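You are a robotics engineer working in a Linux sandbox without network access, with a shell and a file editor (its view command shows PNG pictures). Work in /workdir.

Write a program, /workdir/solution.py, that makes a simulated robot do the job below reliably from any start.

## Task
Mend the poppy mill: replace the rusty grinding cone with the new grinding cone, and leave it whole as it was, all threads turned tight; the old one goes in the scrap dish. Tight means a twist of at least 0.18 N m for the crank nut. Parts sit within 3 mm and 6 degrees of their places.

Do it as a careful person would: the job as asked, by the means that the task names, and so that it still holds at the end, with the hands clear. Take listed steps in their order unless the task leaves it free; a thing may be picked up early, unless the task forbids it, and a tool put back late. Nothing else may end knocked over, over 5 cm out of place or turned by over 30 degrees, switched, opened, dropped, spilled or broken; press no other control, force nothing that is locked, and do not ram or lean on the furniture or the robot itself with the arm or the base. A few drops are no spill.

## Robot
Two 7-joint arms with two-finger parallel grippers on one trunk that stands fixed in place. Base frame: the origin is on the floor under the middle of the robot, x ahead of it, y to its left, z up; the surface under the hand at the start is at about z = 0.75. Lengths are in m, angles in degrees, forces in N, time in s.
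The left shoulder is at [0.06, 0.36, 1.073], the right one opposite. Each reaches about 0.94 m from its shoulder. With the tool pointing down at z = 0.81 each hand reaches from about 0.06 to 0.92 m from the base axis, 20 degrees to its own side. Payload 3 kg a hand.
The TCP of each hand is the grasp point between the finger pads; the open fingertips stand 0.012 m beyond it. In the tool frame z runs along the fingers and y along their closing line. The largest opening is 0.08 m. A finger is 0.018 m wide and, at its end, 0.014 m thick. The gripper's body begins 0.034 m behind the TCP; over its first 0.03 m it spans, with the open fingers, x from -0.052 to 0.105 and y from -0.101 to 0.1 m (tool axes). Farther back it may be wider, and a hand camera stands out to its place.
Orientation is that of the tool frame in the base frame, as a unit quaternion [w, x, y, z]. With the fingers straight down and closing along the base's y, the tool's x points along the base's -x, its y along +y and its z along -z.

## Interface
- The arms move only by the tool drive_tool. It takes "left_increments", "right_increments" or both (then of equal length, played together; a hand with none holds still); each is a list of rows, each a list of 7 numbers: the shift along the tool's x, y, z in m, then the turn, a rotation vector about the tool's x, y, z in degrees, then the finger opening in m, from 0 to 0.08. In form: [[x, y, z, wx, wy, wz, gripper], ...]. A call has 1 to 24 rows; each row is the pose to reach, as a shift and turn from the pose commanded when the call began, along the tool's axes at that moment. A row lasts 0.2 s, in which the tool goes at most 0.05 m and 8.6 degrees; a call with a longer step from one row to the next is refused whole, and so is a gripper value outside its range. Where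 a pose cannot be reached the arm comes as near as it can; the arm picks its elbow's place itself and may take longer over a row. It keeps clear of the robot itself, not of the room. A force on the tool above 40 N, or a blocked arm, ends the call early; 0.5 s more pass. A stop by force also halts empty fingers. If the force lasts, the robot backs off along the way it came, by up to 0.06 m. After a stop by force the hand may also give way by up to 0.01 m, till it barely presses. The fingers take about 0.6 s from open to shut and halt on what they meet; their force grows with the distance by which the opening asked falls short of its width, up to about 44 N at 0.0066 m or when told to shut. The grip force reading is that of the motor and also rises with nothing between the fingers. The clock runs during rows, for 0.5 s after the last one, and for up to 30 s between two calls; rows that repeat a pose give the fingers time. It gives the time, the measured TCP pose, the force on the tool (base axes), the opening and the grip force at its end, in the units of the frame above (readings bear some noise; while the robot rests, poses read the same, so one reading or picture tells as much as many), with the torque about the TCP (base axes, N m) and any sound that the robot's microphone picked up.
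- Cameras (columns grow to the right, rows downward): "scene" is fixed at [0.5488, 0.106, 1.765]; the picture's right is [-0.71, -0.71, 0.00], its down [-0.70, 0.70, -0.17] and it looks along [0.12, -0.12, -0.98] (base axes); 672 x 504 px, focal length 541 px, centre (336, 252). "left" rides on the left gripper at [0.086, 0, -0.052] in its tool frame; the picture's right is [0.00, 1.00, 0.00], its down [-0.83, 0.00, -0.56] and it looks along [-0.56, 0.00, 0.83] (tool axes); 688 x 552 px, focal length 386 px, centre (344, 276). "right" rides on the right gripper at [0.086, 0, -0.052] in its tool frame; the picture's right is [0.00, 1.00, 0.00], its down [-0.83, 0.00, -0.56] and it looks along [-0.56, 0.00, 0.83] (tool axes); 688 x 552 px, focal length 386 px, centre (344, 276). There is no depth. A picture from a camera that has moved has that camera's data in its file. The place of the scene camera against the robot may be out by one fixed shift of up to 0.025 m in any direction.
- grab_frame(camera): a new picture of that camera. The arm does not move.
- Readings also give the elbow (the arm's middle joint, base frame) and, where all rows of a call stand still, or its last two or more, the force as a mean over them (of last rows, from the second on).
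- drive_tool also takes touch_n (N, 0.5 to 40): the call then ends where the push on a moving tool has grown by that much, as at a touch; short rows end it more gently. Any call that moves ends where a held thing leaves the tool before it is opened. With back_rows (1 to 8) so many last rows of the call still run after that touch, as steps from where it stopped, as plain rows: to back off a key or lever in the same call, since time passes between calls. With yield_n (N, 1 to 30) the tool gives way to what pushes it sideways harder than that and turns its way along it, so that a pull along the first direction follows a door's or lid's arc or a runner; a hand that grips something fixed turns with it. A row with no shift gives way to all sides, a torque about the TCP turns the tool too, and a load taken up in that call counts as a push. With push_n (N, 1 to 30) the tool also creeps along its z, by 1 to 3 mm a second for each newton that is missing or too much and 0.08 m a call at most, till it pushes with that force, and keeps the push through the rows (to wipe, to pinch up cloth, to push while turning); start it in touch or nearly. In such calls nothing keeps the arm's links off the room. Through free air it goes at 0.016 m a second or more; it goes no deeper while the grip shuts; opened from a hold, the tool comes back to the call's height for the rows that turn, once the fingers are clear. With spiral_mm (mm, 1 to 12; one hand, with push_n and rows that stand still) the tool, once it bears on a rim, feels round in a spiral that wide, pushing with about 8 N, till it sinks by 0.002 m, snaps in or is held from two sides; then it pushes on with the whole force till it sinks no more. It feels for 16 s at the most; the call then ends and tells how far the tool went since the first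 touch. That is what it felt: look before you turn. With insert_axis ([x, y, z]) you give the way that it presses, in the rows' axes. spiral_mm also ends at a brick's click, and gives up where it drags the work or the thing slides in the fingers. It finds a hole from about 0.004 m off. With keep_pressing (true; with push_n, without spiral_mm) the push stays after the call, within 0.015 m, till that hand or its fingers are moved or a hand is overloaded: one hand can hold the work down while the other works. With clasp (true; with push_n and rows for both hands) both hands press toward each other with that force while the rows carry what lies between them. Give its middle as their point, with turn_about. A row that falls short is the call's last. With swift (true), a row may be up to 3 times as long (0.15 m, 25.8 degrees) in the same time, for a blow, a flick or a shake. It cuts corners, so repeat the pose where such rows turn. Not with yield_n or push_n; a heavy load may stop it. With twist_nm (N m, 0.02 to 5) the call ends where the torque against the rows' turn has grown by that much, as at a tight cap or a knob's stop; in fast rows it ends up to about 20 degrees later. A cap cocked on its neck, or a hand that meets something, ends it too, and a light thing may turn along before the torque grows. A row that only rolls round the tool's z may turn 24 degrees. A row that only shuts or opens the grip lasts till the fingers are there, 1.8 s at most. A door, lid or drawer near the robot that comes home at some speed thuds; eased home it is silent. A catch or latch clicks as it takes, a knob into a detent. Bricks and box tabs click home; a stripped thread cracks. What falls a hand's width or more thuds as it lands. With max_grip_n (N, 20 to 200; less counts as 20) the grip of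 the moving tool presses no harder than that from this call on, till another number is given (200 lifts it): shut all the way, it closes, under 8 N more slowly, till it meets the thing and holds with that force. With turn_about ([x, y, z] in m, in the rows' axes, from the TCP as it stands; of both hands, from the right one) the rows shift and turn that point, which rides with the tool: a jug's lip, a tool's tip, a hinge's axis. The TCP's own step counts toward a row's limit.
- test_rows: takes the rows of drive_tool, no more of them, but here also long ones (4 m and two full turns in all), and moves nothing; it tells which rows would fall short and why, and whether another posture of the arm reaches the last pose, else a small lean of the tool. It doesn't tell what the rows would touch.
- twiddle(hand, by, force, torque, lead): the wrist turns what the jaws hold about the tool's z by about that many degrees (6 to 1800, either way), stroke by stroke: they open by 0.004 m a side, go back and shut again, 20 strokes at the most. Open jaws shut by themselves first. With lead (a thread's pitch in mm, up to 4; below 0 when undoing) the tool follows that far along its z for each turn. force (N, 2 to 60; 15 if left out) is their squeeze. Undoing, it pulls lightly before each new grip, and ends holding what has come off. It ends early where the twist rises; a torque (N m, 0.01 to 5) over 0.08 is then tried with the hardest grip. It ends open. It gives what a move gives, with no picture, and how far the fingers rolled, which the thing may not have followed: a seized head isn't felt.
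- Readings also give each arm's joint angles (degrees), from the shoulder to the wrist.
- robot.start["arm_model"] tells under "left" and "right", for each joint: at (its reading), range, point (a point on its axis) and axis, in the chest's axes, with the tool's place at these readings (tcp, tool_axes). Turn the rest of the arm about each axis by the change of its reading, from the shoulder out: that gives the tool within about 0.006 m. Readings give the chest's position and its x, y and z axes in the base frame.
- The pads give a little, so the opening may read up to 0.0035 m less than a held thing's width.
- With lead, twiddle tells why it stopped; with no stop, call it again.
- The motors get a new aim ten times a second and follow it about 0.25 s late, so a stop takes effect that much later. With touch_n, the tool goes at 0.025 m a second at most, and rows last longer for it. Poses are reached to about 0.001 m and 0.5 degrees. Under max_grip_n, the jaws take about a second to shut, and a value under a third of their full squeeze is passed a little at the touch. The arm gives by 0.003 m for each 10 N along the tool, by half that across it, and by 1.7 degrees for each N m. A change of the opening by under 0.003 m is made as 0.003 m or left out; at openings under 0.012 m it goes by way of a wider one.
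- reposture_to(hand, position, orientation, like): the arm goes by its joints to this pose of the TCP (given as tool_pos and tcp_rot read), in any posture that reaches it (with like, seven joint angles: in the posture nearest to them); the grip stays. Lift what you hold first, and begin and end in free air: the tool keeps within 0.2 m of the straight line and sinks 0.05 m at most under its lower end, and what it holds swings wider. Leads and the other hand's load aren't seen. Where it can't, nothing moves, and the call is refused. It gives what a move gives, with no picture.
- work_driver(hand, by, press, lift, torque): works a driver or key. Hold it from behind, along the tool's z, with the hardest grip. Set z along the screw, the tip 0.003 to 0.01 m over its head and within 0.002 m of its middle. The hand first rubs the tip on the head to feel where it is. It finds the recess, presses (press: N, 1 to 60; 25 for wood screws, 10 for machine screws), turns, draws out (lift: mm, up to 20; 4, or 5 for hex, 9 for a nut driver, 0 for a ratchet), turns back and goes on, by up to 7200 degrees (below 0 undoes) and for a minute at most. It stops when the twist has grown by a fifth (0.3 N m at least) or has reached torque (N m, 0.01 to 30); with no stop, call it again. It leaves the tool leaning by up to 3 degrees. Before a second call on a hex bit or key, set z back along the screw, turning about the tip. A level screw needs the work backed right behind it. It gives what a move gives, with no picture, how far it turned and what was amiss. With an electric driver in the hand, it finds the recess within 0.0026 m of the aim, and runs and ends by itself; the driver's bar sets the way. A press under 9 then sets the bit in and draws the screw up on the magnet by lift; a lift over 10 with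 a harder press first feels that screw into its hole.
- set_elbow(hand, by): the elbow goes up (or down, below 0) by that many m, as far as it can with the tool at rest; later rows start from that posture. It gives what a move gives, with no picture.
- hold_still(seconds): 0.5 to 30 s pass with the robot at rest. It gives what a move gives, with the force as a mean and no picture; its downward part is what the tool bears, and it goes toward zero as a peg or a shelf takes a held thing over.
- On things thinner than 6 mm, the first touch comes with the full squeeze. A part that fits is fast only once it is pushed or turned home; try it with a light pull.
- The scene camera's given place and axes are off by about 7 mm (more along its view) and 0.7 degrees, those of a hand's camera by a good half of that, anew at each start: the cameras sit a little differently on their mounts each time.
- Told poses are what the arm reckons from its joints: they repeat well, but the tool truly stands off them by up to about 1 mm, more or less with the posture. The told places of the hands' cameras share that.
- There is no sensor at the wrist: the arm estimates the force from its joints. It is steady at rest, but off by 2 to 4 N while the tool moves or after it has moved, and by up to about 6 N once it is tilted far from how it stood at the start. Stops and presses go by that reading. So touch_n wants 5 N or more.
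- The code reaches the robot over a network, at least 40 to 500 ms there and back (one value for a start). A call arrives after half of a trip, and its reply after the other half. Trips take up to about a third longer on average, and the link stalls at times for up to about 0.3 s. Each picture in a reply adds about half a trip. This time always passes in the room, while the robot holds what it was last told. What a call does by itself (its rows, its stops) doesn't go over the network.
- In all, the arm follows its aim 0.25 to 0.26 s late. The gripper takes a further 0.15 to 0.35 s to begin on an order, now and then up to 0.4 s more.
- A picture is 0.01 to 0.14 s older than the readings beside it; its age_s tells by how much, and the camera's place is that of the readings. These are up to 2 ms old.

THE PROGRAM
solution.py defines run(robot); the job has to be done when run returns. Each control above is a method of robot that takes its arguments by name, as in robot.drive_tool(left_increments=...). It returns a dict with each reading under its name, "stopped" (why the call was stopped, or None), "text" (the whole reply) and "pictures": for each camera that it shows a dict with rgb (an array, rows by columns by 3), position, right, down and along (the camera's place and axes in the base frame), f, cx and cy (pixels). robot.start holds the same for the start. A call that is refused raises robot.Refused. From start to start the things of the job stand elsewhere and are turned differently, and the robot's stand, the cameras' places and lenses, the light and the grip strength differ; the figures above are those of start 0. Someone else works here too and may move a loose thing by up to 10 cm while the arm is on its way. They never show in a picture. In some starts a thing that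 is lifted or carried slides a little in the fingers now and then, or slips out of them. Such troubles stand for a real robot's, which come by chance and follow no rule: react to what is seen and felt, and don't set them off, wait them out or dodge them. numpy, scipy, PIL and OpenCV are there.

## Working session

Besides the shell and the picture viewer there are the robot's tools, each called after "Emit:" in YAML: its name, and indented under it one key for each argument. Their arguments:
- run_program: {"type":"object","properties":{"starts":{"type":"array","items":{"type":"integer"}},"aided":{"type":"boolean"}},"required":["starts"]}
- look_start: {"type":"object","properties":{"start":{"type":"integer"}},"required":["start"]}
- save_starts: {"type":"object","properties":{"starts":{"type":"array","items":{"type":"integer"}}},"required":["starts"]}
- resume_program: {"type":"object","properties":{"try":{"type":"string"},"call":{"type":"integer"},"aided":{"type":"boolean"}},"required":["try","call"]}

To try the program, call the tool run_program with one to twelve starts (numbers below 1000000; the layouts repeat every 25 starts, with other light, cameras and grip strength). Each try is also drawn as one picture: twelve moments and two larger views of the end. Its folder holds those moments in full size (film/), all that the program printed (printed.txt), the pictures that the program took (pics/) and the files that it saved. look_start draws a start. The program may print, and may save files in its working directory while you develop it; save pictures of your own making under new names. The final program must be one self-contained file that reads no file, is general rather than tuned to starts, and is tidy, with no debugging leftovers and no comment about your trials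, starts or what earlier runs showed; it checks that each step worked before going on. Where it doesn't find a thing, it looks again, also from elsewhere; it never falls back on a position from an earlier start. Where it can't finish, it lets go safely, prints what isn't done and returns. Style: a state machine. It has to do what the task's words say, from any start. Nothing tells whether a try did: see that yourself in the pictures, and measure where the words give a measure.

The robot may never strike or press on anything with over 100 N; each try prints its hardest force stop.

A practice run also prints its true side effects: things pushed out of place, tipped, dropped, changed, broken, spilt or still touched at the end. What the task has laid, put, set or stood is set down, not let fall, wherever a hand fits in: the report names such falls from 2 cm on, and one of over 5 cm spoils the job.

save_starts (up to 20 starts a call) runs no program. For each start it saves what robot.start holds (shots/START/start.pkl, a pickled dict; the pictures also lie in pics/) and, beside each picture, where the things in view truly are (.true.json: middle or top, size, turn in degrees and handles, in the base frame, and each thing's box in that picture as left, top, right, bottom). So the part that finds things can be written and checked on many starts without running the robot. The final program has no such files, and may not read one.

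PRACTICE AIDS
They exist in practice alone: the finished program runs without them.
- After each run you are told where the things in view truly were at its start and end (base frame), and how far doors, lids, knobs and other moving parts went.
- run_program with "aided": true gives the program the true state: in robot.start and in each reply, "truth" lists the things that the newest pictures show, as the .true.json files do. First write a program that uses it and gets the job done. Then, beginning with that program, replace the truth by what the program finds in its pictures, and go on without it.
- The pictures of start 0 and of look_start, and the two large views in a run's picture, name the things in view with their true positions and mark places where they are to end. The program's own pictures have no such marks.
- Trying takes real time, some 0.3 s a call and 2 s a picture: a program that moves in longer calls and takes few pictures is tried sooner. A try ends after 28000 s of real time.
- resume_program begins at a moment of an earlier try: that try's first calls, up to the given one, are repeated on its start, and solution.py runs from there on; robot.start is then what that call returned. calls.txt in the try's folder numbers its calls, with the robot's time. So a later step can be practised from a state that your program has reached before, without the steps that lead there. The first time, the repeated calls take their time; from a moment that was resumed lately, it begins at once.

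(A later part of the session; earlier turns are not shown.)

```bash
cd /workdir; cat dev/src/50_arm.py dev/src/60_plan.py
```

```text
# ---------------------------------------------------------------- the arms

FLIP = Pose(R=np.diag([-1.0, 1.0, -1.0]))
UPPER_ARM, FOREARM, WRIST_OFFSET, HAND_LENGTH = 0.3266, 0.3928, 0.088, 0.207
STRETCH_RANGE, WRIST_RANGE, LEAST_BEND = (0.3, 0.713), (-197, 103), -6
THREAD_PITCH = 1.25 * MM


class Slipped(Exception):
    """The held part is no longer in the fingers."""


class Blocked(Exception):
    """A move met something, or fell short of its aim."""


class Stuck(Exception):
    """The job can't be taken further."""


def pointing_down(place, yaw):
    return Pose(place, about_z(yaw)) @ FLIP


def lean_of(tool):
    return float(np.degrees(np.arccos(np.clip(-tool.axis[2], -1, 1))))


def backed(tool, by):
    return tool.nudged(vec(0, 0, -by, 0, 0, 0))


class Arm:
    """One arm. aim is the pose last commanded, pose the one last measured.

    It may hold a part by one of its handles; hold is then the part's pose in the tool's frame.
    """

    def __init__(self, robot, side):
        self.robot, self.side = robot, side
        model = robot.start["arm_model"][side]
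        self.shoulder = vec(*robot.start["chest position"]) + model["point"][0]
        self.sense = float(np.sign(self.shoulder[1]))
        self.rest = pointing_down(vec(0.40, 0.46 * self.sense, 1.08), 0)
        self.read(robot.start)
        self.aim, self.opening = self.pose, min(self.gap, 0.08)
        self.part = self.handle = self.hold = self.eye = None
        self.beyond = []
        self.mount = self.pose.inverse() @ told_camera(robot.start["pictures"][side])
        self.calibrate(robot.start["pictures"][side])

    def read(self, reply):
        w, x, y, z = reply[self.side + "_tcp_rot"]
        self.pose = Pose(reply[self.side + "_tool_pos"], Rotation.from_quat([x, y, z, w]).as_matrix())
        self.gap, self.joints = reply[self.side + "_finger_gap"], reply[self.side + "_joint angles"]

    def calibrate(self, picture):
        eye, quality = calibrate_eye(View(picture, told_camera(picture), self.pose, self.gap))
        self.eye = eye if quality > 0.7 else None

    def look(self):
        picture = self.robot.grab_frame(camera=self.side)["pictures"][self.side]
        self.pose = told_camera(picture) @ self.mount.inverse()
        if self.eye is None:
            self.calibrate(picture)
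        return View(picture, self.pose @ (self.eye or self.mount), self.pose, self.gap).masked()

    def bearing(self, place):
        return float(np.degrees(np.arctan2(place[1] - self.shoulder[1], place[0] - self.shoulder[0])))

    def wrist(self, tool):
        """About where the last joint stands for this pose."""
        return wrap(self.sense * ((tool @ FLIP).yaw - self.bearing(tool.p)) + 45) - 45

    def reaches(self, tool):
        joint = tool.p - HAND_LENGTH * tool.axis - self.shoulder
        along = joint @ tool.axis
        across = np.linalg.norm(joint - along * tool.axis) - WRIST_OFFSET
        stretch = np.hypot(across, along)
        if not STRETCH_RANGE[0] < stretch < STRETCH_RANGE[1]:
            return False
        forearm = np.arccos((FOREARM ** 2 + stretch ** 2 - UPPER_ARM ** 2) / (2 * FOREARM * stretch))
        margin = 0.5 * lean_of(tool)
        return np.degrees(np.arctan2(across, along) - forearm) > LEAST_BEND \
            and WRIST_RANGE[0] + margin < self.wrist(tool) < WRIST_RANGE[1] - margin \
            and not any(alike(tool.at_height(pose.p[2]), pose, 0.05, 12) for pose in self.beyond)

    def within_reach(self, tool):
        """The pose, drawn in toward the shoulder if it lies too far out."""
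        toward = unit((self.shoulder - tool.p) * (1, 1, 0))
        drawn = (tool.shifted(toward * by) for by in np.arange(0, 0.4, 2 * MM))
        return next((pose for pose in drawn if self.reaches(pose)), tool)

    def between(self, start, end, shares):
        """Poses on the way, with the yaw going the way round that the wrist can."""
        a, b = start @ FLIP, end @ FLIP
        yaw = self.sense * (self.wrist(end) - self.wrist(start)) + self.bearing(end.p) - self.bearing(start.p)
        leans = [turn_of(swing(UP, pose.axis)) for pose in (a, b)]
        return [Pose(a.p + t * (b.p - a.p), turn(leans[0] + t * (leans[1] - leans[0])) @ about_z(a.yaw + t * yaw)) @ FLIP
                for t in shares], abs(yaw) + np.linalg.norm(leans[1] - leans[0])

    def drive(self, rows, **options):
        """Plays rows of drive_tool; tells whether they were stopped."""
        start, last = self.aim, np.asarray(rows[-1], float)
        reply = self.robot.drive_tool(**{self.side + "_increments": np.asarray(rows, float).tolist()}, **options)
        self.read(reply)
        self.aim, self.opening = start.nudged(last), last[6]
        stopped, short = reply["stopped"] or "", "out of reach" in reply["text"]
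        if "row's line" in stopped and np.linalg.norm(last[3:6]) < 0.01:
            way = unit(self.aim.p - start.p)
            self.aim = start.shifted(way * ((self.pose.p - start.p) @ way))
        elif stopped or short or "push_n" in options:
            short = short and not alike(self.pose, self.aim, 3 * MM, 2)
            if short and lean_of(self.aim) > 10:
                self.beyond.append(self.aim)
            self.aim = self.pose
        if self.part and ("left the tool" in stopped or self.gap < 0.6 * self.handle.width):
            raise Slipped
        if short or stopped and not {"touch_n", "twist_nm", "push_n"} & set(options):
            raise Blocked
        return bool(stopped)

    def follow(self, poses, opening=None, **options):
        """Moves through the poses, one to the row; tells whether it was stopped."""
        opening = self.opening if opening is None else opening
        for i in range(0, len(poses), 21):
            steps = [self.aim.inverse() @ pose for pose in poses[i:i + 21]]
            if self.drive([np.r_[step.p, turn_of(step.R), opening] for step in steps], **options):
                return True
        return False

    def go(self, goal, step=0.04, opening=None, settle=0, **options):
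        """A straight move, step metres to the row; tells whether it was stopped."""
        angle = self.between(self.aim, goal, ())[1]
        n = int(max(np.linalg.norm(goal.p - self.aim.p) / step, angle / 8)) + 1
        return self.follow(self.between(self.aim, goal, np.arange(1, n + 1) / n)[0] + [goal] * settle, opening, **options)

    def unwind(self):
        """Turns the elbow back to its plain place, with the hand staying where it is."""
        x, y, z, w = Rotation.from_matrix(self.aim.R).as_quat().tolist()
        like = [-self.sense * self.bearing(self.aim.p), 0, 0, 120, 0, 60, self.wrist(self.aim)]
        self.read(self.robot.reposture_to(hand=self.side, position=self.aim.p.tolist(), orientation=[w, x, y, z], like=like))

    def rise_to(self, z):
        if z > self.aim.p[2] + MM:
            self.go(self.within_reach(self.aim.at_height(z)))

    def place_exactly(self, goal):
        """A short move that also makes up for what the arm stands off its aim."""
        offset = np.clip(self.aim.p - self.pose.p, -2 * MM, 2 * MM)
        self.go(goal.shifted(offset), 0.015, settle=1)

    def feel(self, shift, force=8, step=4 * MM):
        """Moves slowly till it touches something; tells how much of the way was left."""
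        goal, left = self.aim.shifted(shift), np.linalg.norm(shift)
        while self.go(goal, step, touch_n=force):
            before, left = left, float((goal.p - self.aim.p) @ unit(shift))
            if before - left < 1.5 * MM or left < 4 * MM:
                return left
        return 0.0

    def grip(self, opening):
        self.drive([[0, 0, 0, 0, 0, 0, opening]])

    def take(self, part, handle):
        self.part, self.handle, self.hold = part, handle, self.pose.inverse() @ part.pose
        part.spurned, part.missed = [], []
        part.lose()

    def let_go(self, wider):
        self.part = self.hold = None
        self.grip(self.handle.width + wider)

    def spiral(self):
        """Presses down lightly and feels round till the held part sinks."""
        down = (self.aim.R.T @ -UP).tolist()
        self.drive(2 * [[0, 0, 0, 0, 0, 0, self.opening]], push_n=5, spiral_mm=3, insert_axis=down)

    def twiddle(self, degrees, torque):
        """Turns a nut along its thread, clockwise as seen from above; tells whether the twist rose to that torque."""
        lead = float(np.sign(degrees)) * THREAD_PITCH / MM
        reply = self.robot.twiddle(hand=self.side, by=degrees, force=25, torque=torque, lead=lead)
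        self.read(reply)
        self.aim, self.opening = self.pose, 0.0 if reply[self.side + "_grasp_force"] > 5 else self.gap
        return "rose to the torque" in reply["text"]


# ---------------------------------------------------------------- the parts and where the hands fit in

SPINDLE_TIP = 0.140
BOARD_THICKNESS = 0.012
KNOB = vec(82, 0, 32) * MM
HOVER = 0.045
CLEARANCE = 1.2 * MM
STRAIGHT = 12
MOST_LEAN = 52
SIDEWAYS = vec(0, 1, 0)


class Handle:
    """Where the fingers can close on a part, given in mm: spots that lie midway between the pads.

    They close along the given direction, or else any way across the part's axis, with the TCP short of the spots.
    The poorer the grip, the higher its cost.
    """

    def __init__(self, spots, width, short, closing=None, cost=0.0):
        self.spots, self.width, self.short = spots * MM, width * MM, short * MM
        self.middle, self.closing, self.cost = self.spots.mean(axis=0), closing, cost

    def is_pinched(self, hold):
        x, _, z = hold(self.spots).T
        return np.count_nonzero((np.abs(x) < 8 * MM) & (z > -7 * MM) & (z < 12 * MM)) >= 5


class Part:
    """A loose part. It goes on the mill by its first handle; seat is the height of its foot there."""

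    def __init__(self, name, shape, seat, middle, handles, period=None, colour=None):
        self.name, self.shape, self.handles, self.period, self.colour = name, shape, handles, period, colour
        self.seat, self.middle = seat * MM, vec(*middle) * MM
        self.core = Shape().circle(7, 0, 12).points + (KNOB if shape is CRANK else self.middle)
        self.pose = self.last_seen = None
        self.searched = False
        self.spurned, self.missed = [], []

    def lose(self):
        self.last_seen, self.pose, self.searched = self.pose or self.last_seen, None, False

    def as_before(self, pose, before):
        """Of the poses that look the same, the one that is most upright and turned most as before."""
        if self.period != 180:
            return pose
        same = [pose @ Pose(self.middle, turn(180 * axis)) @ Pose(-self.middle) for axis in np.eye(4, 3)]
        return max(same, key=lambda other: 100 * other.axis[2] + other.R[:, 0] @ before.R[:, 0])


def is_black(red, green, blue):
    return (green < 0.42) & (red < 1.8 * blue + 0.08) & (blue < 1.35 * red + 0.03)


def is_red(red, green, blue):
    return (red > 1.65 * green) & (red > 2 * blue)


def is_not_red(red, green, blue):
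    return red < 1.75 * green


def make_parts():
    def post(x, low, high):
        return grid([x], [0], np.arange(low + 0.5, high))

    def ring(r, z):
        return Shape().circle(r, z, 12).points / MM

    nut = [Handle(post(0, 6, 16), 27.2, 3), Handle(ring(6, 8), 16, 3, UP, 0.8)]
    crank = [Handle(post(0, 0, 14), 22, 7, SIDEWAYS), Handle(post(82, 17, 35), 23.6, 3), Handle(ring(8, 7), 14, 3, UP, 0.8)]
    bridge = [Handle(post(x, 0, 9), 22, 6, SIDEWAYS, abs(x) / 80) for x in (0, -30, 30, -55, 55)]
    bridge += [Handle(grid([x], ticks(10, 2), [4.5]), 9, 4, UP, abs(x) / 80) for x in (-15, 15, -45, 45)]
    cone = [Handle(post(0, 22, 44), 18, 6), Handle(ring(6.5, 22), 44, 3, UP, 1.5), Handle(post(0, -2, 4), 41, 5, None, 3.0)]
    return (Part("crank nut", NUT, 128, (0, 0, 9), nut, None, is_black),
            Part("crank", CRANK, 114, (41, 0, 12), crank, 360, is_red),
            Part("bearing bridge", BRIDGE, 105, (0, 0, 4.5), bridge, 180),
            Part("rusty grinding cone", CONE, 60, (0, 0, 16), cone, None, is_red),
            Part("new grinding cone", CONE, 60, (0, 0, 16), cone, None, is_not_red))


def gap_between(shape, pose, others):
    """About the least distance between a shape and any of the others."""
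    least, points, back = 1.0, pose(shape.points), pose.inverse()
    for other, at in others:
        theirs = at(other.points)
        if (theirs.min(axis=0) - points.max(axis=0))[:2].max() < 0.04 > (points.min(axis=0) - theirs.max(axis=0))[:2].max():
            least = min(least, other.distance(at.inverse()(points)).min(), shape.distance(back(theirs)).min())
    return least


def grasp_choices(part, righting):
    """Ways to close on a part as (cost, handle, tool pose); it costs to have to set it down, and more if not upright."""
    pose = part.pose
    for handle in part.handles:
        if handle.closing is None:
            closings = [pose.R @ about_z(yaw - pose.yaw)[:, 1] for yaw in range(0, 360, 15)]
            level = unit(np.cross(UP, pose.axis))
            closings += [level, -level] if 5 < pose.tilt < 175 else []
        else:
            closings = [pose.R @ handle.closing, -pose.R @ handle.closing]
        for closing in (closing for closing in closings if abs(closing[2]) < 0.7):
            down = unit(closing * closing[2] - UP)
            straight = [] if handle.closing is UP else [-pose.axis]
            for along in straight + [turn(closing * pitch) @ down for pitch in ticks(50, 5)]:
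                tool = Pose(pose(handle.middle) - handle.short * along, np.c_[np.cross(closing, along), closing, along])
                askew, lean = angle_between(-along, pose.axis), lean_of(tool)
                if handle is part.handles[0] and askew < STRAIGHT:
                    cost = 0.05 * askew
                else:
                    left = righting * max(0.0, askew - 45 - 20 * max(0.0, unit((tool.R.T @ pose.axis)[:2])[0]))
                    cost = 2.0 + handle.cost + 0.003 * askew + 0.06 * left + 0.08 * max(0.0, left - 80)
                if lean < MOST_LEAN:
                    yield cost + 0.02 * lean, handle, tool


class Bench:
    """What is known of the things on the table."""

    def __init__(self):
        self.parts = self.nut, self.crank, self.bridge, self.rusty, self.new = make_parts()
        self.mill = self.board = self.dish = None
        self.first_seen = []

    @property
    def table(self):
        return self.mill.p[2] - BOARD_THICKNESS

    def loose(self, *without):
        return [(part.shape, part.pose) for part in self.parts if part.pose and part not in without]

    def things(self, *without):
        fixed = [(MILL, self.mill), (BOARD, self.board), (DISH, self.dish)]
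        return [(shape, pose) for shape, pose in fixed if pose] + self.loose(*without)

    def home(self, part):
        return self.mill.raised(part.seat)

    def move_mill(self, mill):
        for part in self.parts:
            if self.on_spindle(part):
                part.pose = mill @ self.mill.inverse() @ part.pose
        self.mill = mill

    def on_spindle(self, part):
        return bool(part.pose) and span(part.pose.p, self.mill.p) < 5 * MM and part.pose.tilt < 15 \
            and part.pose.p[2] < self.mill.p[2] + SPINDLE_TIP

    def seated(self, part):
        return self.on_spindle(part) and abs(part.pose.p[2] - self.home(part).p[2]) < 2.2 * MM and part.pose.tilt < 4.5

    def at_home(self, part):
        return self.seated(part) and (not part.period or abs(wrap(part.pose.yaw - self.mill.yaw, part.period)) < 3.5)

    def in_dish(self, part):
        x, y, z = self.dish.inverse()(part.pose(part.middle))
        return max(abs(x), abs(y)) < 0.04 and z < 0.03

    def clear_of_mill(self, part):
        return gap_between(part.shape, part.pose, [(MILL, self.mill.raised(z)) for z in (0, 0.02)]) > 0.005

    def clear_of_dish(self, part):
        return gap_between(part.shape, part.pose, [(DISH, self.dish)]) > 0.005

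    def ground(self, place):
        """Height of the table, board or dish at a place."""
        if self.dish and np.abs(self.dish.inverse()(place)[:2]).max() < 0.05:
            return self.dish.p[2] + 4 * MM
        return self.mill.p[2] if (np.abs(self.board.inverse()(place)[:2]) < (0.34, 0.165)).all() else self.table

    def room(self, shape, pose, *without):
        return min(gap_between(shape, pose, self.things(*without)), pose(shape.points)[:, 2].min() - self.table)

    def hand_room(self, tool, fingers, *without):
        return min(self.room(fingers, tool, *without), self.room(PALM, tool, *without))

    def travel_height(self, arm, goal, opening):
        """The lowest height at which the hand and its load pass clear of everything on the way."""
        bodies = [(PALM, Pose()), (fingers_shape(max(opening, arm.gap)), Pose())]
        bodies += [(arm.part.shape, arm.hold)] if arm.part else []
        angle = arm.between(arm.aim, goal, ())[1]
        n = int(max(span(arm.aim.p, goal.p) / 0.02, angle / 12)) + 2
        way = arm.between(arm.aim, goal, np.linspace(0, 1, n))[0]
        top = self.mill.p[2] + 0.25
        z = min(arm.aim.p[2], goal.p[2])
        for tool in way:
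            while z < top and min(self.room(shape, tool.at_height(z) @ offset) for shape, offset in bodies) < 0.011:
                z += 0.005
        return z

    # ---- taking

    def plan_grasp(self, part, arms, clearance=CLEARANCE):
        """The best of the arms' grasps as (arm, handle, tool pose, opening), or None; the first arm is preferred."""
        best, least = None, np.inf
        for cost, handle, tool in sorted(grasp_choices(part, part is not self.rusty), key=lambda choice: choice[0]):
            if cost >= least:
                break
            efforts = [self.effort(arm, part, handle, tool) + 0.6 * rank for rank, arm in enumerate(arms)]
            for wider, penalty in ((0.020, 0.0), (0.010, 0.5), (0.005, 1.0)):
                total = cost + min(efforts) + penalty
                cleared = total < least and self.clear_grasp(part, handle, tool, handle.width + wider, clearance)
                if cleared and total + cleared[1] < least:
                    best, least = (arms[np.argmin(efforts)], handle, cleared[0], handle.width + wider), total + cleared[1]
        return best

    def effort(self, arm, part, handle, tool):
        """A cost for the arm to get to a grasp, and with it to the mill or the dish."""
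        if not all(arm.reaches(pose) for pose in (tool, backed(tool, HOVER), tool.raised(0.04))) \
                or any(arm is other and alike(tool, failed, 0.015, 9) for other, failed in part.spurned):
            return np.inf
        fitting = self.home(part) @ part.pose.inverse() @ tool
        unfit = part.period and handle is part.handles[0] and lean_of(fitting) < STRAIGHT and not arm.reaches(fitting)
        unfit = unfit or part is self.rusty and not self.on_spindle(part) and span(arm.shoulder, self.dish.p) > 0.82
        return abs(arm.wrist(tool) - arm.wrist(arm.aim)) / 600 + abs(arm.wrist(tool) + 20) / 500 + 1.1 * bool(unfit)

    def clear_grasp(self, part, handle, tool, opening, clearance):
        """The grasp raised till the hand is clear, and a cost for what it lacks in depth and room; or None."""
        fingers, shut = fingers_shape(opening), fingers_shape(handle.width + 2 * MM)
        rise = 0.0
        while handle.is_pinched(tool.raised(rise).inverse() @ part.pose):
            grasp = tool.raised(rise)
            lack = clearance - self.room(fingers, grasp, part)
            if lack <= 0:
                palm = self.room(PALM, grasp)
                lack = max(clearance - palm, -gap_between(shut, grasp, [(part.shape, part.pose)]))
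            if lack <= 0:
                if min(self.hand_room(backed(grasp, d), fingers) for d in (0.006, 0.014, 0.025, 0.04)) < clearance - MM:
                    return None
                return grasp, 60 * rise + 60 * max(0.0, 0.012 - palm)
            rise += lack + 0.1 * MM
        return None

    def leading(self, arms):
        """An arm and its tool poses that lead the crank's knob round to its place; or None."""
        off = wrap(self.crank.pose.yaw - self.mill.yaw)
        cranks = [self.home(self.crank).turned(yaw) for yaw in np.linspace(off, 0, int(abs(off) / 2) + 2)]
        for arm, flip in itertools.product(arms, (0, 180)):
            tools = [pointing_down(crank(KNOB), crank.yaw + flip) for crank in cranks]
            if all(arm.reaches(tool) for tool in tools + [tools[0].raised(0.03), tools[-1].raised(0.03)]):
                return arm, tools
        return None

    # ---- putting

    def fitting(self, arm):
        """Where the tool holds its part just over the spindle's tip, or None if the arm can't."""
        part, over = arm.part, self.mill.raised(SPINDLE_TIP + 0.008)
        tools = [over.turned(yaw) @ arm.hold.inverse() for yaw in range(0, 360, part.period or 10)]
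        tools = [tool for tool in tools if arm.reaches(tool) and lean_of(tool) < STRAIGHT + 3]
        if not tools or arm.handle is not part.handles[0]:
            return None
        return tools[0] if part.period else min(tools, key=lambda tool: abs(arm.wrist(tool) - arm.wrist(arm.aim)))

    def sinking(self, arm, tool, depth):
        """How much of that depth the tool can sink before the hand is in the way."""
        fingers = fingers_shape(arm.handle.width + 0.010)
        while depth > 0 and self.hand_room(tool.raised(-depth), fingers) < CLEARANCE:
            depth -= 0.5 * MM
        return depth

    def set_downs(self, arm, places, tilts):
        """Tool poses that rest the held part on level places; its axis leans by the first of the tilts that will do."""
        part, fingers = arm.part, fingers_shape(arm.handle.width + 0.016)
        natural = Pose(R=FLIP.R @ arm.hold.R)
        for tilt in tilts:
            pose = Pose(R=turn(turn_of(swing(natural.axis, UP)) * max(0.0, 1 - tilt / max(natural.tilt, 1e-6))) @ natural.R)
            pose = pose.shifted(-vec(*pose(part.middle)[:2], pose(part.shape.points)[:, 2].min()))
            tool = pose @ arm.hold.inverse()
            rise = max(0.0, -tool(fingers.points)[:, 2].min())
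            if lean_of(tool) > MOST_LEAN or rise > 0.009 or tool(PALM.points)[:, 2].min() + rise < 0.006:
                continue
            for place in places:
                if part.period and pose.tilt < 30:
                    yaws = [self.mill.yaw - pose.yaw + d for d in (0, 180, 90, -90, 45, -45, 135, -135)]
                else:
                    yaws = [(arm.aim @ FLIP).yaw] + [arm.bearing(place) + d for d in (0, -90, 90, 180, -45, 45, -135, 135)]
                for yaw in yaws:
                    yield Pose(place + UP * rise, about_z(yaw)) @ tool

    def parking(self, arm, worker, scene):
        """Where the tool sets its part down on the free table, upright if it can, within the worker's reach."""
        part = arm.part
        places = grid(self.mill.p[0] - np.arange(0.19, 0.30, 0.02), self.mill.p[1] + ticks(0.26, 0.02), [self.table])
        patch = grid(ticks(0.03, 0.01), ticks(0.03, 0.01), [0])
        colours = sample(scene.smooth, scene.project(places[:, None] + patch)) + 1
        tints = colours / colours.sum(axis=2, keepdims=True)
        odd = (np.abs(tints - np.median(tints, axis=(0, 1))).sum(axis=2) > 0.12).mean(axis=1)
        away = places - self.mill.p
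        costs = np.linalg.norm(away, axis=1) + 0.3 * odd - 0.15 * worker.sense * away[:, 1]
        others = [(shape, pose) for shape, pose in self.things(part) if shape is not BOARD]
        for tool in self.set_downs(arm, places[np.argsort(costs)], range(0, 181, 5)):
            pose = tool @ arm.hold
            if arm.reaches(tool) and arm.reaches(tool.raised(0.15)) and arm.reaches(backed(tool, HOVER)) \
                    and self.within_grasp(worker, part, pose) \
                    and gap_between(part.shape, pose, others) > 0.039 \
                    and gap_between(part.shape, pose, [(BOARD, self.board)]) > 0.025 \
                    and gap_between(PALM, tool, self.things(part)) > 0.012:
                return tool
        return None

    def within_grasp(self, arm, part, pose):
        """Whether the arm could take the part from about that pose, in a way that suits the mill if it stands upright."""
        if not part.period or pose.tilt > 30:
            return arm.reaches(pointing_down(pose.p + UP * 0.12, arm.bearing(pose.p)))
        return any(all(arm.reaches(pointing_down(at.p + UP * z, at.yaw + flip + off))
                       for at, z, off in ((pose, 0.12, -8), (pose, 0.02, 8), (self.home(part), 0.05, 0))) for flip in (0, 180))

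    def scrapping(self, arm):
        """Where the tool sets its part down in the dish, leaning out where the arm is too short; or None."""
        toward = unit((arm.shoulder - self.dish.p) * (1, 1, 0))
        fingers = fingers_shape(arm.handle.width + 0.016)
        askew = (FLIP @ arm.hold).tilt
        for inward, lean in ((0, 0), (0.012, 0), (0.012, 5), (0.015, 10), (0.015, 15)):
            place = self.dish.p + toward * inward + UP * (4 + 0.37 * lean) * MM
            for tool in self.set_downs(arm, [place], [0] * (askew < 25) + [askew]):
                tool = Pose(place, turn(np.cross(UP, toward) * lean)) @ tool.shifted(-place)
                if arm.reaches(tool) and arm.reaches(tool.raised(0.05)) and self.room(PALM, tool) > 0.008 \
                        and self.room(fingers, tool.raised(2 * MM)) > 0:
                    return tool
        return None
```

```bash
cd /workdir; sed -n 1,330p dev/src/70_job.py
```

```text
# ---------------------------------------------------------------- the job

BOARD_TOP = 0.762
NUT_OPENING, NUT_GRIP = 0.040, 0.014
THREAD_START = 8 * MM
TIGHTEN_TO = 0.28
MOST_STATES, MOST_MISHAPS, MOST_REPEATS = 300, 20, 7


class Job:
    """The state machine: each state is a method that returns the next one, or None at the end."""

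    def __init__(self, robot):
        self.robot, self.bench = robot, Bench()
        self.arms = [Arm(robot, side) for side in ("left", "right")]
        self.arm = self.worker = self.arms[0]
        self.scene = self.scene_camera = None
        self.part = self.delivery = self.wanted = None
        self.threaded = self.tight = True
        self.scrapped = self.toppled = self.mill_in_doubt = False
        self.clearance = CLEARANCE
        self.mishaps = collections.Counter()

    def run(self):
        state = self.survey
        try:
            for _ in range(MOST_STATES):
                try:
                    state = state()
                except Slipped:
                    state = self.after_slip
                except (Blocked, self.robot.Refused):
                    state = self.back_off
                if state is None:
                    return print("The mill is mended and the rusty cone lies in the scrap dish.")
            raise Stuck("It takes too many tries.")
        except Exception as reason:
            self.give_up(reason)

    # ---- moving and looking

    def mishap(self, what):
        print(what)
        self.mishaps[what] += 1
        if self.mishaps[what] > MOST_REPEATS or sum(self.mishaps.values()) > MOST_MISHAPS:
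            raise Stuck(what)

    def retire(self, arm):
        if span(arm.aim.p, arm.rest.p) > 0.01:
            arm.rise_to(BOARD_TOP + 0.22)
            arm.go(arm.rest, 0.048)
            if abs(arm.joints[2]) > 20:
                arm.unwind()

    def use(self, arm):
        if arm is not self.arm or abs(arm.joints[2]) > 50:
            self.retire(self.arm)
        self.arm = arm
        return arm

    def arms_by_choice(self):
        return sorted(self.arms, key=lambda arm: arm is not self.worker)

    def nearest_arm(self, place):
        return min(self.arms, key=lambda arm: span(arm.shoulder, place))

    def travel(self, goal, opening=None, settle=1):
        """Up, across and down to a pose, no higher than the things on the way need."""
        arm = self.arm
        z = self.bench.travel_height(arm, goal, opening or arm.opening)
        arm.rise_to(z)
        if z > goal.p[2] + MM:
            arm.go(arm.within_reach(goal.at_height(z)))
        arm.go(goal, opening=opening, settle=settle)

    def overview(self):
        """A picture of the scene with the arms out of the way."""
        for arm in self.arms:
            self.retire(arm)
        picture = self.robot.grab_frame(camera="scene")["pictures"]["scene"]
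        return View(picture, self.scene_camera or told_camera(picture))

    def look_at(self, place, height, yaw=0):
        """A picture of a place from that height over it, with the hand turned by yaw from straight out."""
        arm = self.arm
        tool = pointing_down(place + UP * height, arm.bearing(place) + yaw)
        self.travel(arm.within_reach(tool.nudged(vec(0.15 * height, 0, 0, 0, 0, 0))), 0.05)
        return arm.look()

    def look_round(self, place):
        """Pictures of a place from several sides; on the mill from all four."""
        on_mill = span(place, self.bench.mill.p) < 0.02
        height = 0.14 if span(place, self.bench.mill.p) > 0.2 or on_mill else 0.19
        able = [arm for arm in self.arms_by_choice() if arm.reaches(pointing_down(place + UP * height, arm.bearing(place)))]
        arm = self.use(able[0] if able else self.nearest_arm(place))
        return [self.look_at(place, height, arm.sense * yaw) for yaw in ((0, 90, -90, -180) if on_mill else (0, 75, -75))]

    def confirm(self, part, radius=0.0, view=None, trusting=False):
        """Looks whether the part lies where it is thought to; if not, it counts as lost, unless that place is trusted."""
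        bench, views = self.bench, [view or self.arm.look()]
        if bench.on_spindle(part):
            quality, pose = recognise_on_spindle(bench, part, views)
        else:
            quality, pose = recognise(bench, part, views, part.pose, radius)
        if quality > (CERTAIN if trusting else SURE):
            part.pose = pose
        elif not trusting:
            part.lose()
            self.mishap(f"The {part.name} isn't where it was expected.")
        return part.pose is not None

    def check_hold(self):
        """Takes a picture and finds how the held part now sits in the fingers."""
        arm = self.arm
        view = arm.look()
        quality, hold = measure_hold(view, arm.part, arm.handle, arm.hold)
        if quality > SURE:
            arm.hold = hold
        return view

    # ---- states: getting to know the bench

    def survey(self):
        for _ in range(2):
            self.scene = self.overview()
            self.bench.mill, quality = find_mill(self.scene, BOARD_TOP)
            if quality > SURE:
                return self.measure
        for arm in self.arms:
            self.use(arm).go(pointing_down(vec(0.6, 0.1 * arm.sense, 1.1), 0), settle=1)
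            self.bench.mill, quality = find_mill(arm.look(), BOARD_TOP)
            if quality > SURE:
                return self.measure
        raise Stuck("The mill is nowhere to be seen.")

    def measure(self):
        """Measures the mill from close by, and by it the cameras."""
        bench = self.bench
        self.use(self.nearest_arm(bench.mill.p))
        view = self.look_at(bench.mill.p - vec(0.05, 0, 0), 0.25)
        mill, quality = fit_mill(view, bench.mill.at_height(BOARD_TOP), 0.04)
        if quality < SURE:
            self.mishap("The mill doesn't show where it was expected.")
            return self.survey
        bench.mill = mill
        for part in bench.parts[:4]:
            part.pose = bench.home(part)
        arm = self.worker = self.use(self.nearest_arm(mill.p))
        views = []
        for yaw in (80, 0, -80):
            self.travel(pointing_down(mill.p + UP * 0.19, arm.bearing(mill.p) + yaw), NUT_OPENING)
            views.append(arm.look())
        arm.eye, mill = measure_mill(views, views[0].tool.inverse() @ views[0].camera, mill)
        bench.move_mill(mill)
        seen, quality = fit_mill(self.scene, mill, 0.04)
        if quality > SURE:
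            self.scene.camera = self.scene_camera = calibrate_scene(self.scene, seen, mill)
        return self.take_stock

    def take_stock(self):
        bench, scene = self.bench, self.scene
        bench.board = find_board(scene, bench.mill)
        dish, quality = find_dish(scene, bench.mill.p[2])
        bench.dish = dish if quality > SURE else None
        others = bench.things()
        cones = [pose for _, pose in hunt(scene, CONE, [Pose(bench.mill.p)], 0.36, 30, 1.0)
                 if in_workspace(pose.p) and span(pose.p, bench.mill.p) > 0.09]
        cone = max(cones, key=lambda pose: judge(bench.new, [scene], pose, others))
        bench.new.pose = cone.at_height(bench.ground(cone.p))
        bench.first_seen = [(MILL, bench.mill)] + bench.loose()
        return self.choose

    # ---- state: what comes next

    def choose(self):
        bench = self.bench
        if self.mill_in_doubt:
            return self.seek_mill
        for part in bench.parts:
            if part.pose is None:
                self.part = part
                return self.search
        if bench.dish is None:
            return self.seek_dish
        order = [bench.new, bench.bridge, bench.crank, bench.nut]
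        if self.wanted:
            self.part, self.delivery, in_the_way = self.wanted, self.park, []
        elif not (self.scrapped and bench.in_dish(bench.rusty)):
            self.part, self.delivery = bench.rusty, self.scrap
            in_the_way = [part for part in order if not bench.clear_of_dish(part)]
            in_the_way += [part for part in order[1:] if not (bench.clear_of_mill(part) or bench.clear_of_mill(bench.rusty))]
        else:
            order = list(itertools.dropwhile(bench.at_home, order))
            if order == [bench.nut] and bench.on_spindle(bench.nut) or not order and not self.tight:
                return self.screw
            if not order:
                return self.inspect
            if order[0] is bench.crank and bench.seated(bench.crank) and self.threaded:
                return self.straighten
            self.part, self.delivery = order[0], self.fit
            in_the_way = [part for part in order[1:] if not bench.clear_of_mill(part)]
        if in_the_way:
            self.part, self.delivery = max(in_the_way, key=lambda part: part.pose(part.middle)[2]), self.park
        if self.threaded and bench.on_spindle(self.part):
            self.part, self.delivery = bench.nut, self.park
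            return self.unscrew
        return self.pick

    # ---- states: the nut and the crank on the spindle

    def surround_nut(self):
        """Brings the open fingers round the nut on the spindle."""
        arm, bench = self.use(self.worker), self.bench
        self.part = bench.nut
        place = bench.mill.at_height(bench.nut.pose.p[2] + NUT_GRIP).p
        yaw = (arm.aim @ FLIP).yaw if span(arm.aim.p, place) < 0.02 else arm.bearing(place)
        self.travel(pointing_down(place + UP * 0.03, yaw), NUT_OPENING, 0)
        if arm.feel(-UP * 0.03, 10) > 2 * MM:
            raise Blocked
        return arm

    def turn_nut(self, degrees, torque):
        tight = self.arm.twiddle(degrees, torque)
        self.bench.nut.pose = self.bench.mill.at_height(self.arm.pose.p[2] - NUT_GRIP)
        return tight

    def leave_nut(self):
        """Draws back from the nut and looks how it and the crank sit."""
        arm, bench = self.arm, self.bench
        arm.grip(NUT_OPENING)
        arm.go(backed(arm.aim, HOVER), settle=1)
        view = arm.look()
        return self.confirm(bench.nut, view=view) and self.confirm(bench.crank, view=view)

    def unscrew(self):
        arm, nut = self.surround_nut(), self.bench.nut
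        self.tight = False
        for _ in range(6):
            self.turn_nut(-1800, 1.0)
            if arm.opening == 0 and abs(arm.gap - nut.handles[0].width) < 3.5 * MM:
                self.threaded = self.toppled = False
                arm.take(nut, nut.handles[0])
                arm.grip(0.0)
                return self.lift
        raise Blocked

    def screw(self):
        bench, nut = self.bench, self.bench.nut
        self.surround_nut()
        self.threaded, tight = True, False
        for _ in range(6):
            turns = (nut.pose.p[2] - bench.home(nut).p[2]) / THREAD_PITCH + 1.5
            if not tight and turns > 0.5:
                tight = self.turn_nut(min(1800, round(360 * turns)), TIGHTEN_TO)
        self.tight = tight
        if self.leave_nut() and not (tight and bench.seated(nut)):
            self.tight = False
            self.mishap("The crank nut hasn't come tight.")
            return self.choose if bench.seated(nut) else self.unscrew_again
        return self.choose

    def unscrew_again(self):
        self.delivery = self.fit
        return self.unscrew

    def straighten(self):
        """Eases the nut and leads the crank by its knob back to its place."""
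        bench, crank = self.bench, self.bench.crank
        self.mishap("The crank has turned away from its place.")
        if self.tight:
            self.surround_nut()
            self.tight = False
            self.turn_nut(-120, 1.0)
            if not self.leave_nut():
                return self.choose
        plan = bench.leading(self.arms_by_choice())
        if plan is None:
            self.delivery = self.park
            return self.unscrew
        self.part, arm, tools = crank, self.use(plan[0]), plan[1]
        self.travel(tools[0].raised(0.03), NUT_OPENING, 0)
        if arm.feel(-UP * 0.03, 10) > 2 * MM:
            raise Blocked
        arm.grip(crank.handles[1].width + MM)
        arm.follow(tools[1:] + tools[-1:], touch_n=12)
        arm.grip(NUT_OPENING)
        arm.go(backed(arm.aim, HOVER), settle=1)
        crank.pose = bench.home(crank)
        return self.choose

    # ---- states: taking a part

    def pick(self):
        bench, part = self.bench, self.part
        for looks in range(5):
            plan = bench.plan_grasp(part, self.arms_by_choice(), self.clearance)
            if plan is None:
                return self.make_room
            arm, handle, tool, opening = plan
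            hover = backed(tool, HOVER)
            if looks and arm is self.arm and alike(hover, arm.aim, 0.012, 18):
                break
            self.use(arm)
            self.travel(hover, opening)
            if not self.confirm(part, 0.015, trusting=part.searched):
                return self.choose
        arm.go(backed(tool, HOVER - 0.01), opening=opening)
        if arm.feel(tool.p - arm.aim.p, 10) > 2 * MM:
            part.spurned.append((arm, tool))
            raise Blocked
        arm.grip(0.0)
        if abs(arm.gap - handle.width) > 3.5 * MM:
            part.spurned.append((arm, tool))
            part.missed += [part.pose] * (arm.gap < 3 * MM)
            arm.grip(opening)
            raise Blocked
        self.toppled = part.pose.tilt > 6 and not bench.on_spindle(part)
        self.wanted, self.clearance = None if part is self.wanted else self.wanted, CLEARANCE
        self.scrapped &= part is not bench.rusty
        arm.take(part, handle)
        return self.lift

    def make_room(self):
        """Takes away what keeps the hands from a part; failing that, dares a closer fit, and then looks again."""
        bench, part = self.bench, self.part
        near = [other for other in bench.parts if other is not part and span(other.pose.p, part.pose(part.middle)) < 0.16
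                and not (bench.on_spindle(other) and (self.threaded or other.shape is CONE))]
        for other in sorted(near, key=lambda other: (not bench.on_spindle(other), -other.pose(other.middle)[2])):
```

```bash
cd /workdir; sed -n 331,600p dev/src/70_job.py
```

```text
            if gap_between(part.shape, part.pose, [(other.shape, other.pose)]) < 0.038 or bench.on_spindle(other):
                if bench.plan_grasp(other, self.arms):
                    self.mishap(f"The {other.name} is in the way.")
                    self.wanted, self.part, self.delivery = self.wanted or part, other, self.park
                    return self.pick
        if self.clearance > -3 * MM:
            self.clearance -= 2.5 * MM
            return self.pick
        for _ in range(3):
            self.mishap(f"No hand gets at the {part.name}.")
        self.clearance, part.spurned = CLEARANCE, []
        part.lose()
        return self.choose

    def lift(self):
        """Draws the held part off the spindle, or up from where it lay."""
        arm, mill = self.arm, self.bench.mill
        held = arm.aim @ arm.hold
        rest = mill.p[2] + SPINDLE_TIP + 0.012 - held.p[2]
        if span(held.p, mill.p) > 5 * MM or rest < 5 * MM:
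            arm.go(arm.within_reach(arm.aim.raised(0.02)), 0.01)
        elif arm.feel(UP * rest, 20) > 2 * MM:
            raise Blocked
        self.check_hold()
        return self.park if self.toppled and arm.part is self.bench.nut else self.delivery

    # ---- states: putting a part

    def approach(self, plan):
        """Carries the part to just over where plan() puts the tool, minding slides on the way."""
        for looks in range(4):
            tool = plan()
            if tool is None or looks and alike(tool.at_height(self.arm.aim.p[2]), self.arm.aim, 0.012, 18):
                break
            self.travel(tool.raised(0.025))
            view = self.check_hold()
            if self.delivery == self.scrap and not self.check_dish(view):
                return None
        return tool

    def lower(self, tool):
        """Sets the held part down with the tool at about that pose, and draws back."""
        arm, part = self.arm, self.arm.part
        arm.go(tool.raised(0.008), 0.012)
        if arm.feel(-UP * 0.012, 6, 2 * MM) > 0.008:
            arm.feel(tool.raised(-0.004).p - arm.aim.p, 10, 2 * MM)
        pose = tool @ arm.hold
        part.pose = Pose(pose.p, about_z(pose.yaw)).at_height(self.bench.ground(pose.p))
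        self.scrapped |= self.delivery == self.scrap
        arm.let_go(0.016)
        arm.go(backed(arm.aim, HOVER), 0.02, settle=1)
        if self.toppled or pose.tilt > 18:
            self.mishap(f"The {part.name} didn't stand upright, and needs a second look.")
            part.pose = pose
            part.lose()
        else:
            self.confirm(part, 0.012)
        return self.choose

    def park(self):
        self.delivery = self.park
        tool = self.approach(lambda: self.bench.parking(self.arm, self.worker, self.scene))
        if tool is None:
            raise Stuck(f"There is no room for the {self.part.name}.")
        return self.lower(tool)

    def check_dish(self, view):
        arm, bench = self.arm, self.bench
        others = [(MILL, bench.mill), (arm.part.shape, arm.pose @ arm.hold)]
        dish, quality = fit_dish(view, Pose(bench.dish.p), 0.02, others)
        bench.dish = dish if quality > SURE else None
        return bench.dish is not None

    def scrap(self):
        tool = self.approach(lambda: self.bench.scrapping(self.arm))
        if tool is None:
            self.mishap("The rusty cone can't go into the scrap dish as things stand.")
            return self.park
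        return self.lower(tool)

    def fit(self):
        """Lowers the held part over the spindle onto its seat."""
        arm, bench, part = self.arm, self.bench, self.arm.part
        seat = part.seat + THREAD_START * (part is bench.nut)
        for _ in range(3):
            for looks in range(4):
                tool = bench.fitting(arm)
                if tool is None:
                    return self.park
                if looks and alike(tool, arm.pose, 3 * MM, 3):
                    break
                self.travel(tool) if span(tool.p, arm.aim.p) > 0.02 else arm.go(tool, 0.01, settle=1)
                view = self.check_hold()
            mill, quality = follow_mill(view, bench.mill, [(part.shape, arm.pose @ arm.hold)] + bench.loose())
            if quality < SURE:
                self.mishap("The mill doesn't show where it was expected.")
                self.mill_in_doubt = True
                break
            tool = mill @ bench.mill.inverse() @ tool
            if span(mill.p, bench.mill.p) > 1.5 * MM:
                bench.move_mill(mill)
            arm.place_exactly(tool)
            depth = (tool @ arm.hold).p[2] - mill.p[2] - seat
            if self.sink(tool.p[2] - min(depth, bench.sinking(arm, tool, depth + 1.5 * MM))):
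                part.pose = bench.mill.raised(seat)
                arm.let_go(0.010)
                arm.go(arm.aim.raised(HOVER), 0.02, settle=1)
                if self.confirm(part) and part is not bench.nut and not bench.at_home(part):
                    self.mishap(f"The {part.name} doesn't sit right.")
                return self.choose
            self.mishap(f"The {part.name} met something on its way to its seat.")
            arm.go(arm.aim.at_height(tool.p[2]), 0.01)
        return self.park

    def sink(self, bottom):
        """Lowers the tool to that height, feeling round wherever its part bears; tells whether it got there."""
        arm, axis = self.arm, self.bench.mill.p
        twists = [0.8, -1.6, 2.4, -3.2] * (arm.part is self.bench.bridge)
        while True:
            arm.go(arm.aim.at_height(bottom - 0.5 * MM), 3 * MM, touch_n=6)
            bearing = arm.pose.p[2]
            if bearing > bottom + 2 * MM:
                arm.spiral()
            if arm.pose.p[2] < bottom + 2 * MM:
                return True
            if arm.pose.p[2] > bearing - 1.5 * MM:
                if not twists or bearing > bottom + 0.012:
                    return False
                arm.go(Pose(axis + UP * 2 * MM, about_z(twists.pop(0))) @ arm.aim.shifted(-axis), settle=1)

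    # ---- states: mishaps

    def after_slip(self):
        arm, part = self.arm, self.arm.part
        part.last_seen = arm.pose @ arm.hold
        arm.part = None
        arm.grip(arm.gap + 0.012)
        self.mishap(f"The {part.name} slipped out of the fingers.")
        return self.choose

    def back_off(self):
        arm, part = self.arm, self.part
        self.mishap("A move was stopped short.")
        if arm.part:
            return self.lift
        if arm.opening < 0.01:
            arm.grip(min(arm.gap + 0.012, 0.08))
        arm.go(arm.within_reach(backed(arm.aim, HOVER)), 0.01)
        if not self.bench.first_seen:
            return self.survey
        if part:
            part.lose()
        return self.choose

    def search(self):
        """Looks for a lost part from close by, at the likeliest places first."""
        bench, part = self.bench, self.part
        changes = Changes(self.scene, self.overview())
        if follow_mill(changes.view, bench.mill, bench.loose())[1] < SURE:
            self.seek_mill()
        quality, pose = 0.0, None
        for tries, (place, radius) in enumerate(likely_places(bench, part, changes)):
            quality, pose = max((quality, pose), self.search_at(place, radius, changes), key=lambda fit: fit[0])
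            if quality > max(SURE, CERTAIN - 0.05 * tries):
                part.pose, part.searched = part.as_before(pose, part.last_seen), True
                return self.choose
        raise Stuck(f"The {part.name} is nowhere to be seen.")

    def search_at(self, place, radius, changes):
        bench, part = self.bench, self.part
        on_mill = span(place, bench.mill.p) < 0.02
        place = vec(place[0], place[1], bench.ground(place) + 0.09 * on_mill)
        views = self.look_round(place)
        fits = []
        if on_mill:
            fits.append(recognise_on_spindle(bench, part, views))
        for askew in (False, True):
            if max([0] + [quality for quality, _ in fits]) < CERTAIN + 0.12 * on_mill:
                for quality, pose in spot(bench, part, views, place, radius, askew):
                    quality -= 0.3 * max(0.0, 0.8 - changes.share(part.shape, pose, bench.first_seen))
                    fits.append((quality - 0.1 * sum(span(pose.p, other.p) < 0.01 for other in part.missed), pose))
        return max(fits, key=lambda fit: fit[0])

    def seek_mill(self):
        bench, before = self.bench, self.bench.mill
        self.mill_in_doubt = False
        bench.move_mill(hunt(self.overview(), MILL, [before.turned(yaw) for yaw in ticks(30, 3)], 0.12, 1, 1.5)[0][1])
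        views = self.look_round(bench.mill.p + UP * 0.09)
        mill = refine(views, MILL, follow_mill(views[0], bench.mill, bench.loose())[0], spread(2, 0.3, 0, 2), bench.loose())
        bench.move_mill(mill if support(views, MILL, mill, bench.loose()) > CERTAIN else before)
        return self.choose

    def seek_dish(self):
        bench = self.bench
        dish, quality = find_dish(self.overview(), bench.mill.p[2])
        for side in (1, -1):
            if quality < SURE:
                place = bench.mill.p + vec(-0.05, 0.2 * side, 0)
                self.use(self.nearest_arm(place))
                dish, quality = find_dish(self.look_at(place, 0.26), bench.mill.p[2])
        if quality < SURE:
            raise Stuck("The scrap dish is nowhere to be seen.")
        bench.dish = dish
        return self.choose

    # ---- states: the end

    def inspect(self):
        """Looks the mill and the dish over once more, and takes the hands away."""
        bench = self.bench
        self.use(self.worker)
        view = self.look_at(bench.mill.p + UP * 0.11, 0.11)
        if not all(self.confirm(part, view=view) and bench.at_home(part) for part in (bench.bridge, bench.crank, bench.nut)):
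            self.mishap("The mill isn't whole yet.")
            return self.choose
        scene = self.overview()
        if not has_colour(bench.rusty, [scene], bench.rusty.pose, ()) and not bench.rusty.searched:
            self.mishap("The rusty cone doesn't show in the scrap dish.")
            bench.dish = None
            bench.rusty.lose()
            return self.choose
        return None

    def give_up(self, reason):
        """Sets down what is held, takes the hands away and tells what isn't done."""
        bench = self.bench
        self.mishaps.clear()
        for step in [self.park] * bool(self.arm.part) + [self.overview]:
            try:
                step()
            except Exception:
                continue
        undone = [f"the {part.name} isn't in its place" for part in (bench.new, bench.bridge, bench.crank, bench.nut)
                  if not bench.at_home(part)]
        undone += ["the crank nut isn't tight"] * (not self.tight)
        undone += ["the rusty cone isn't in the scrap dish"] * (not self.scrapped)
        print(f"Stopped: {reason} Not done: {', '.join(undone) or 'the last check'}.")


def run(robot):
    Job(robot).run()
```

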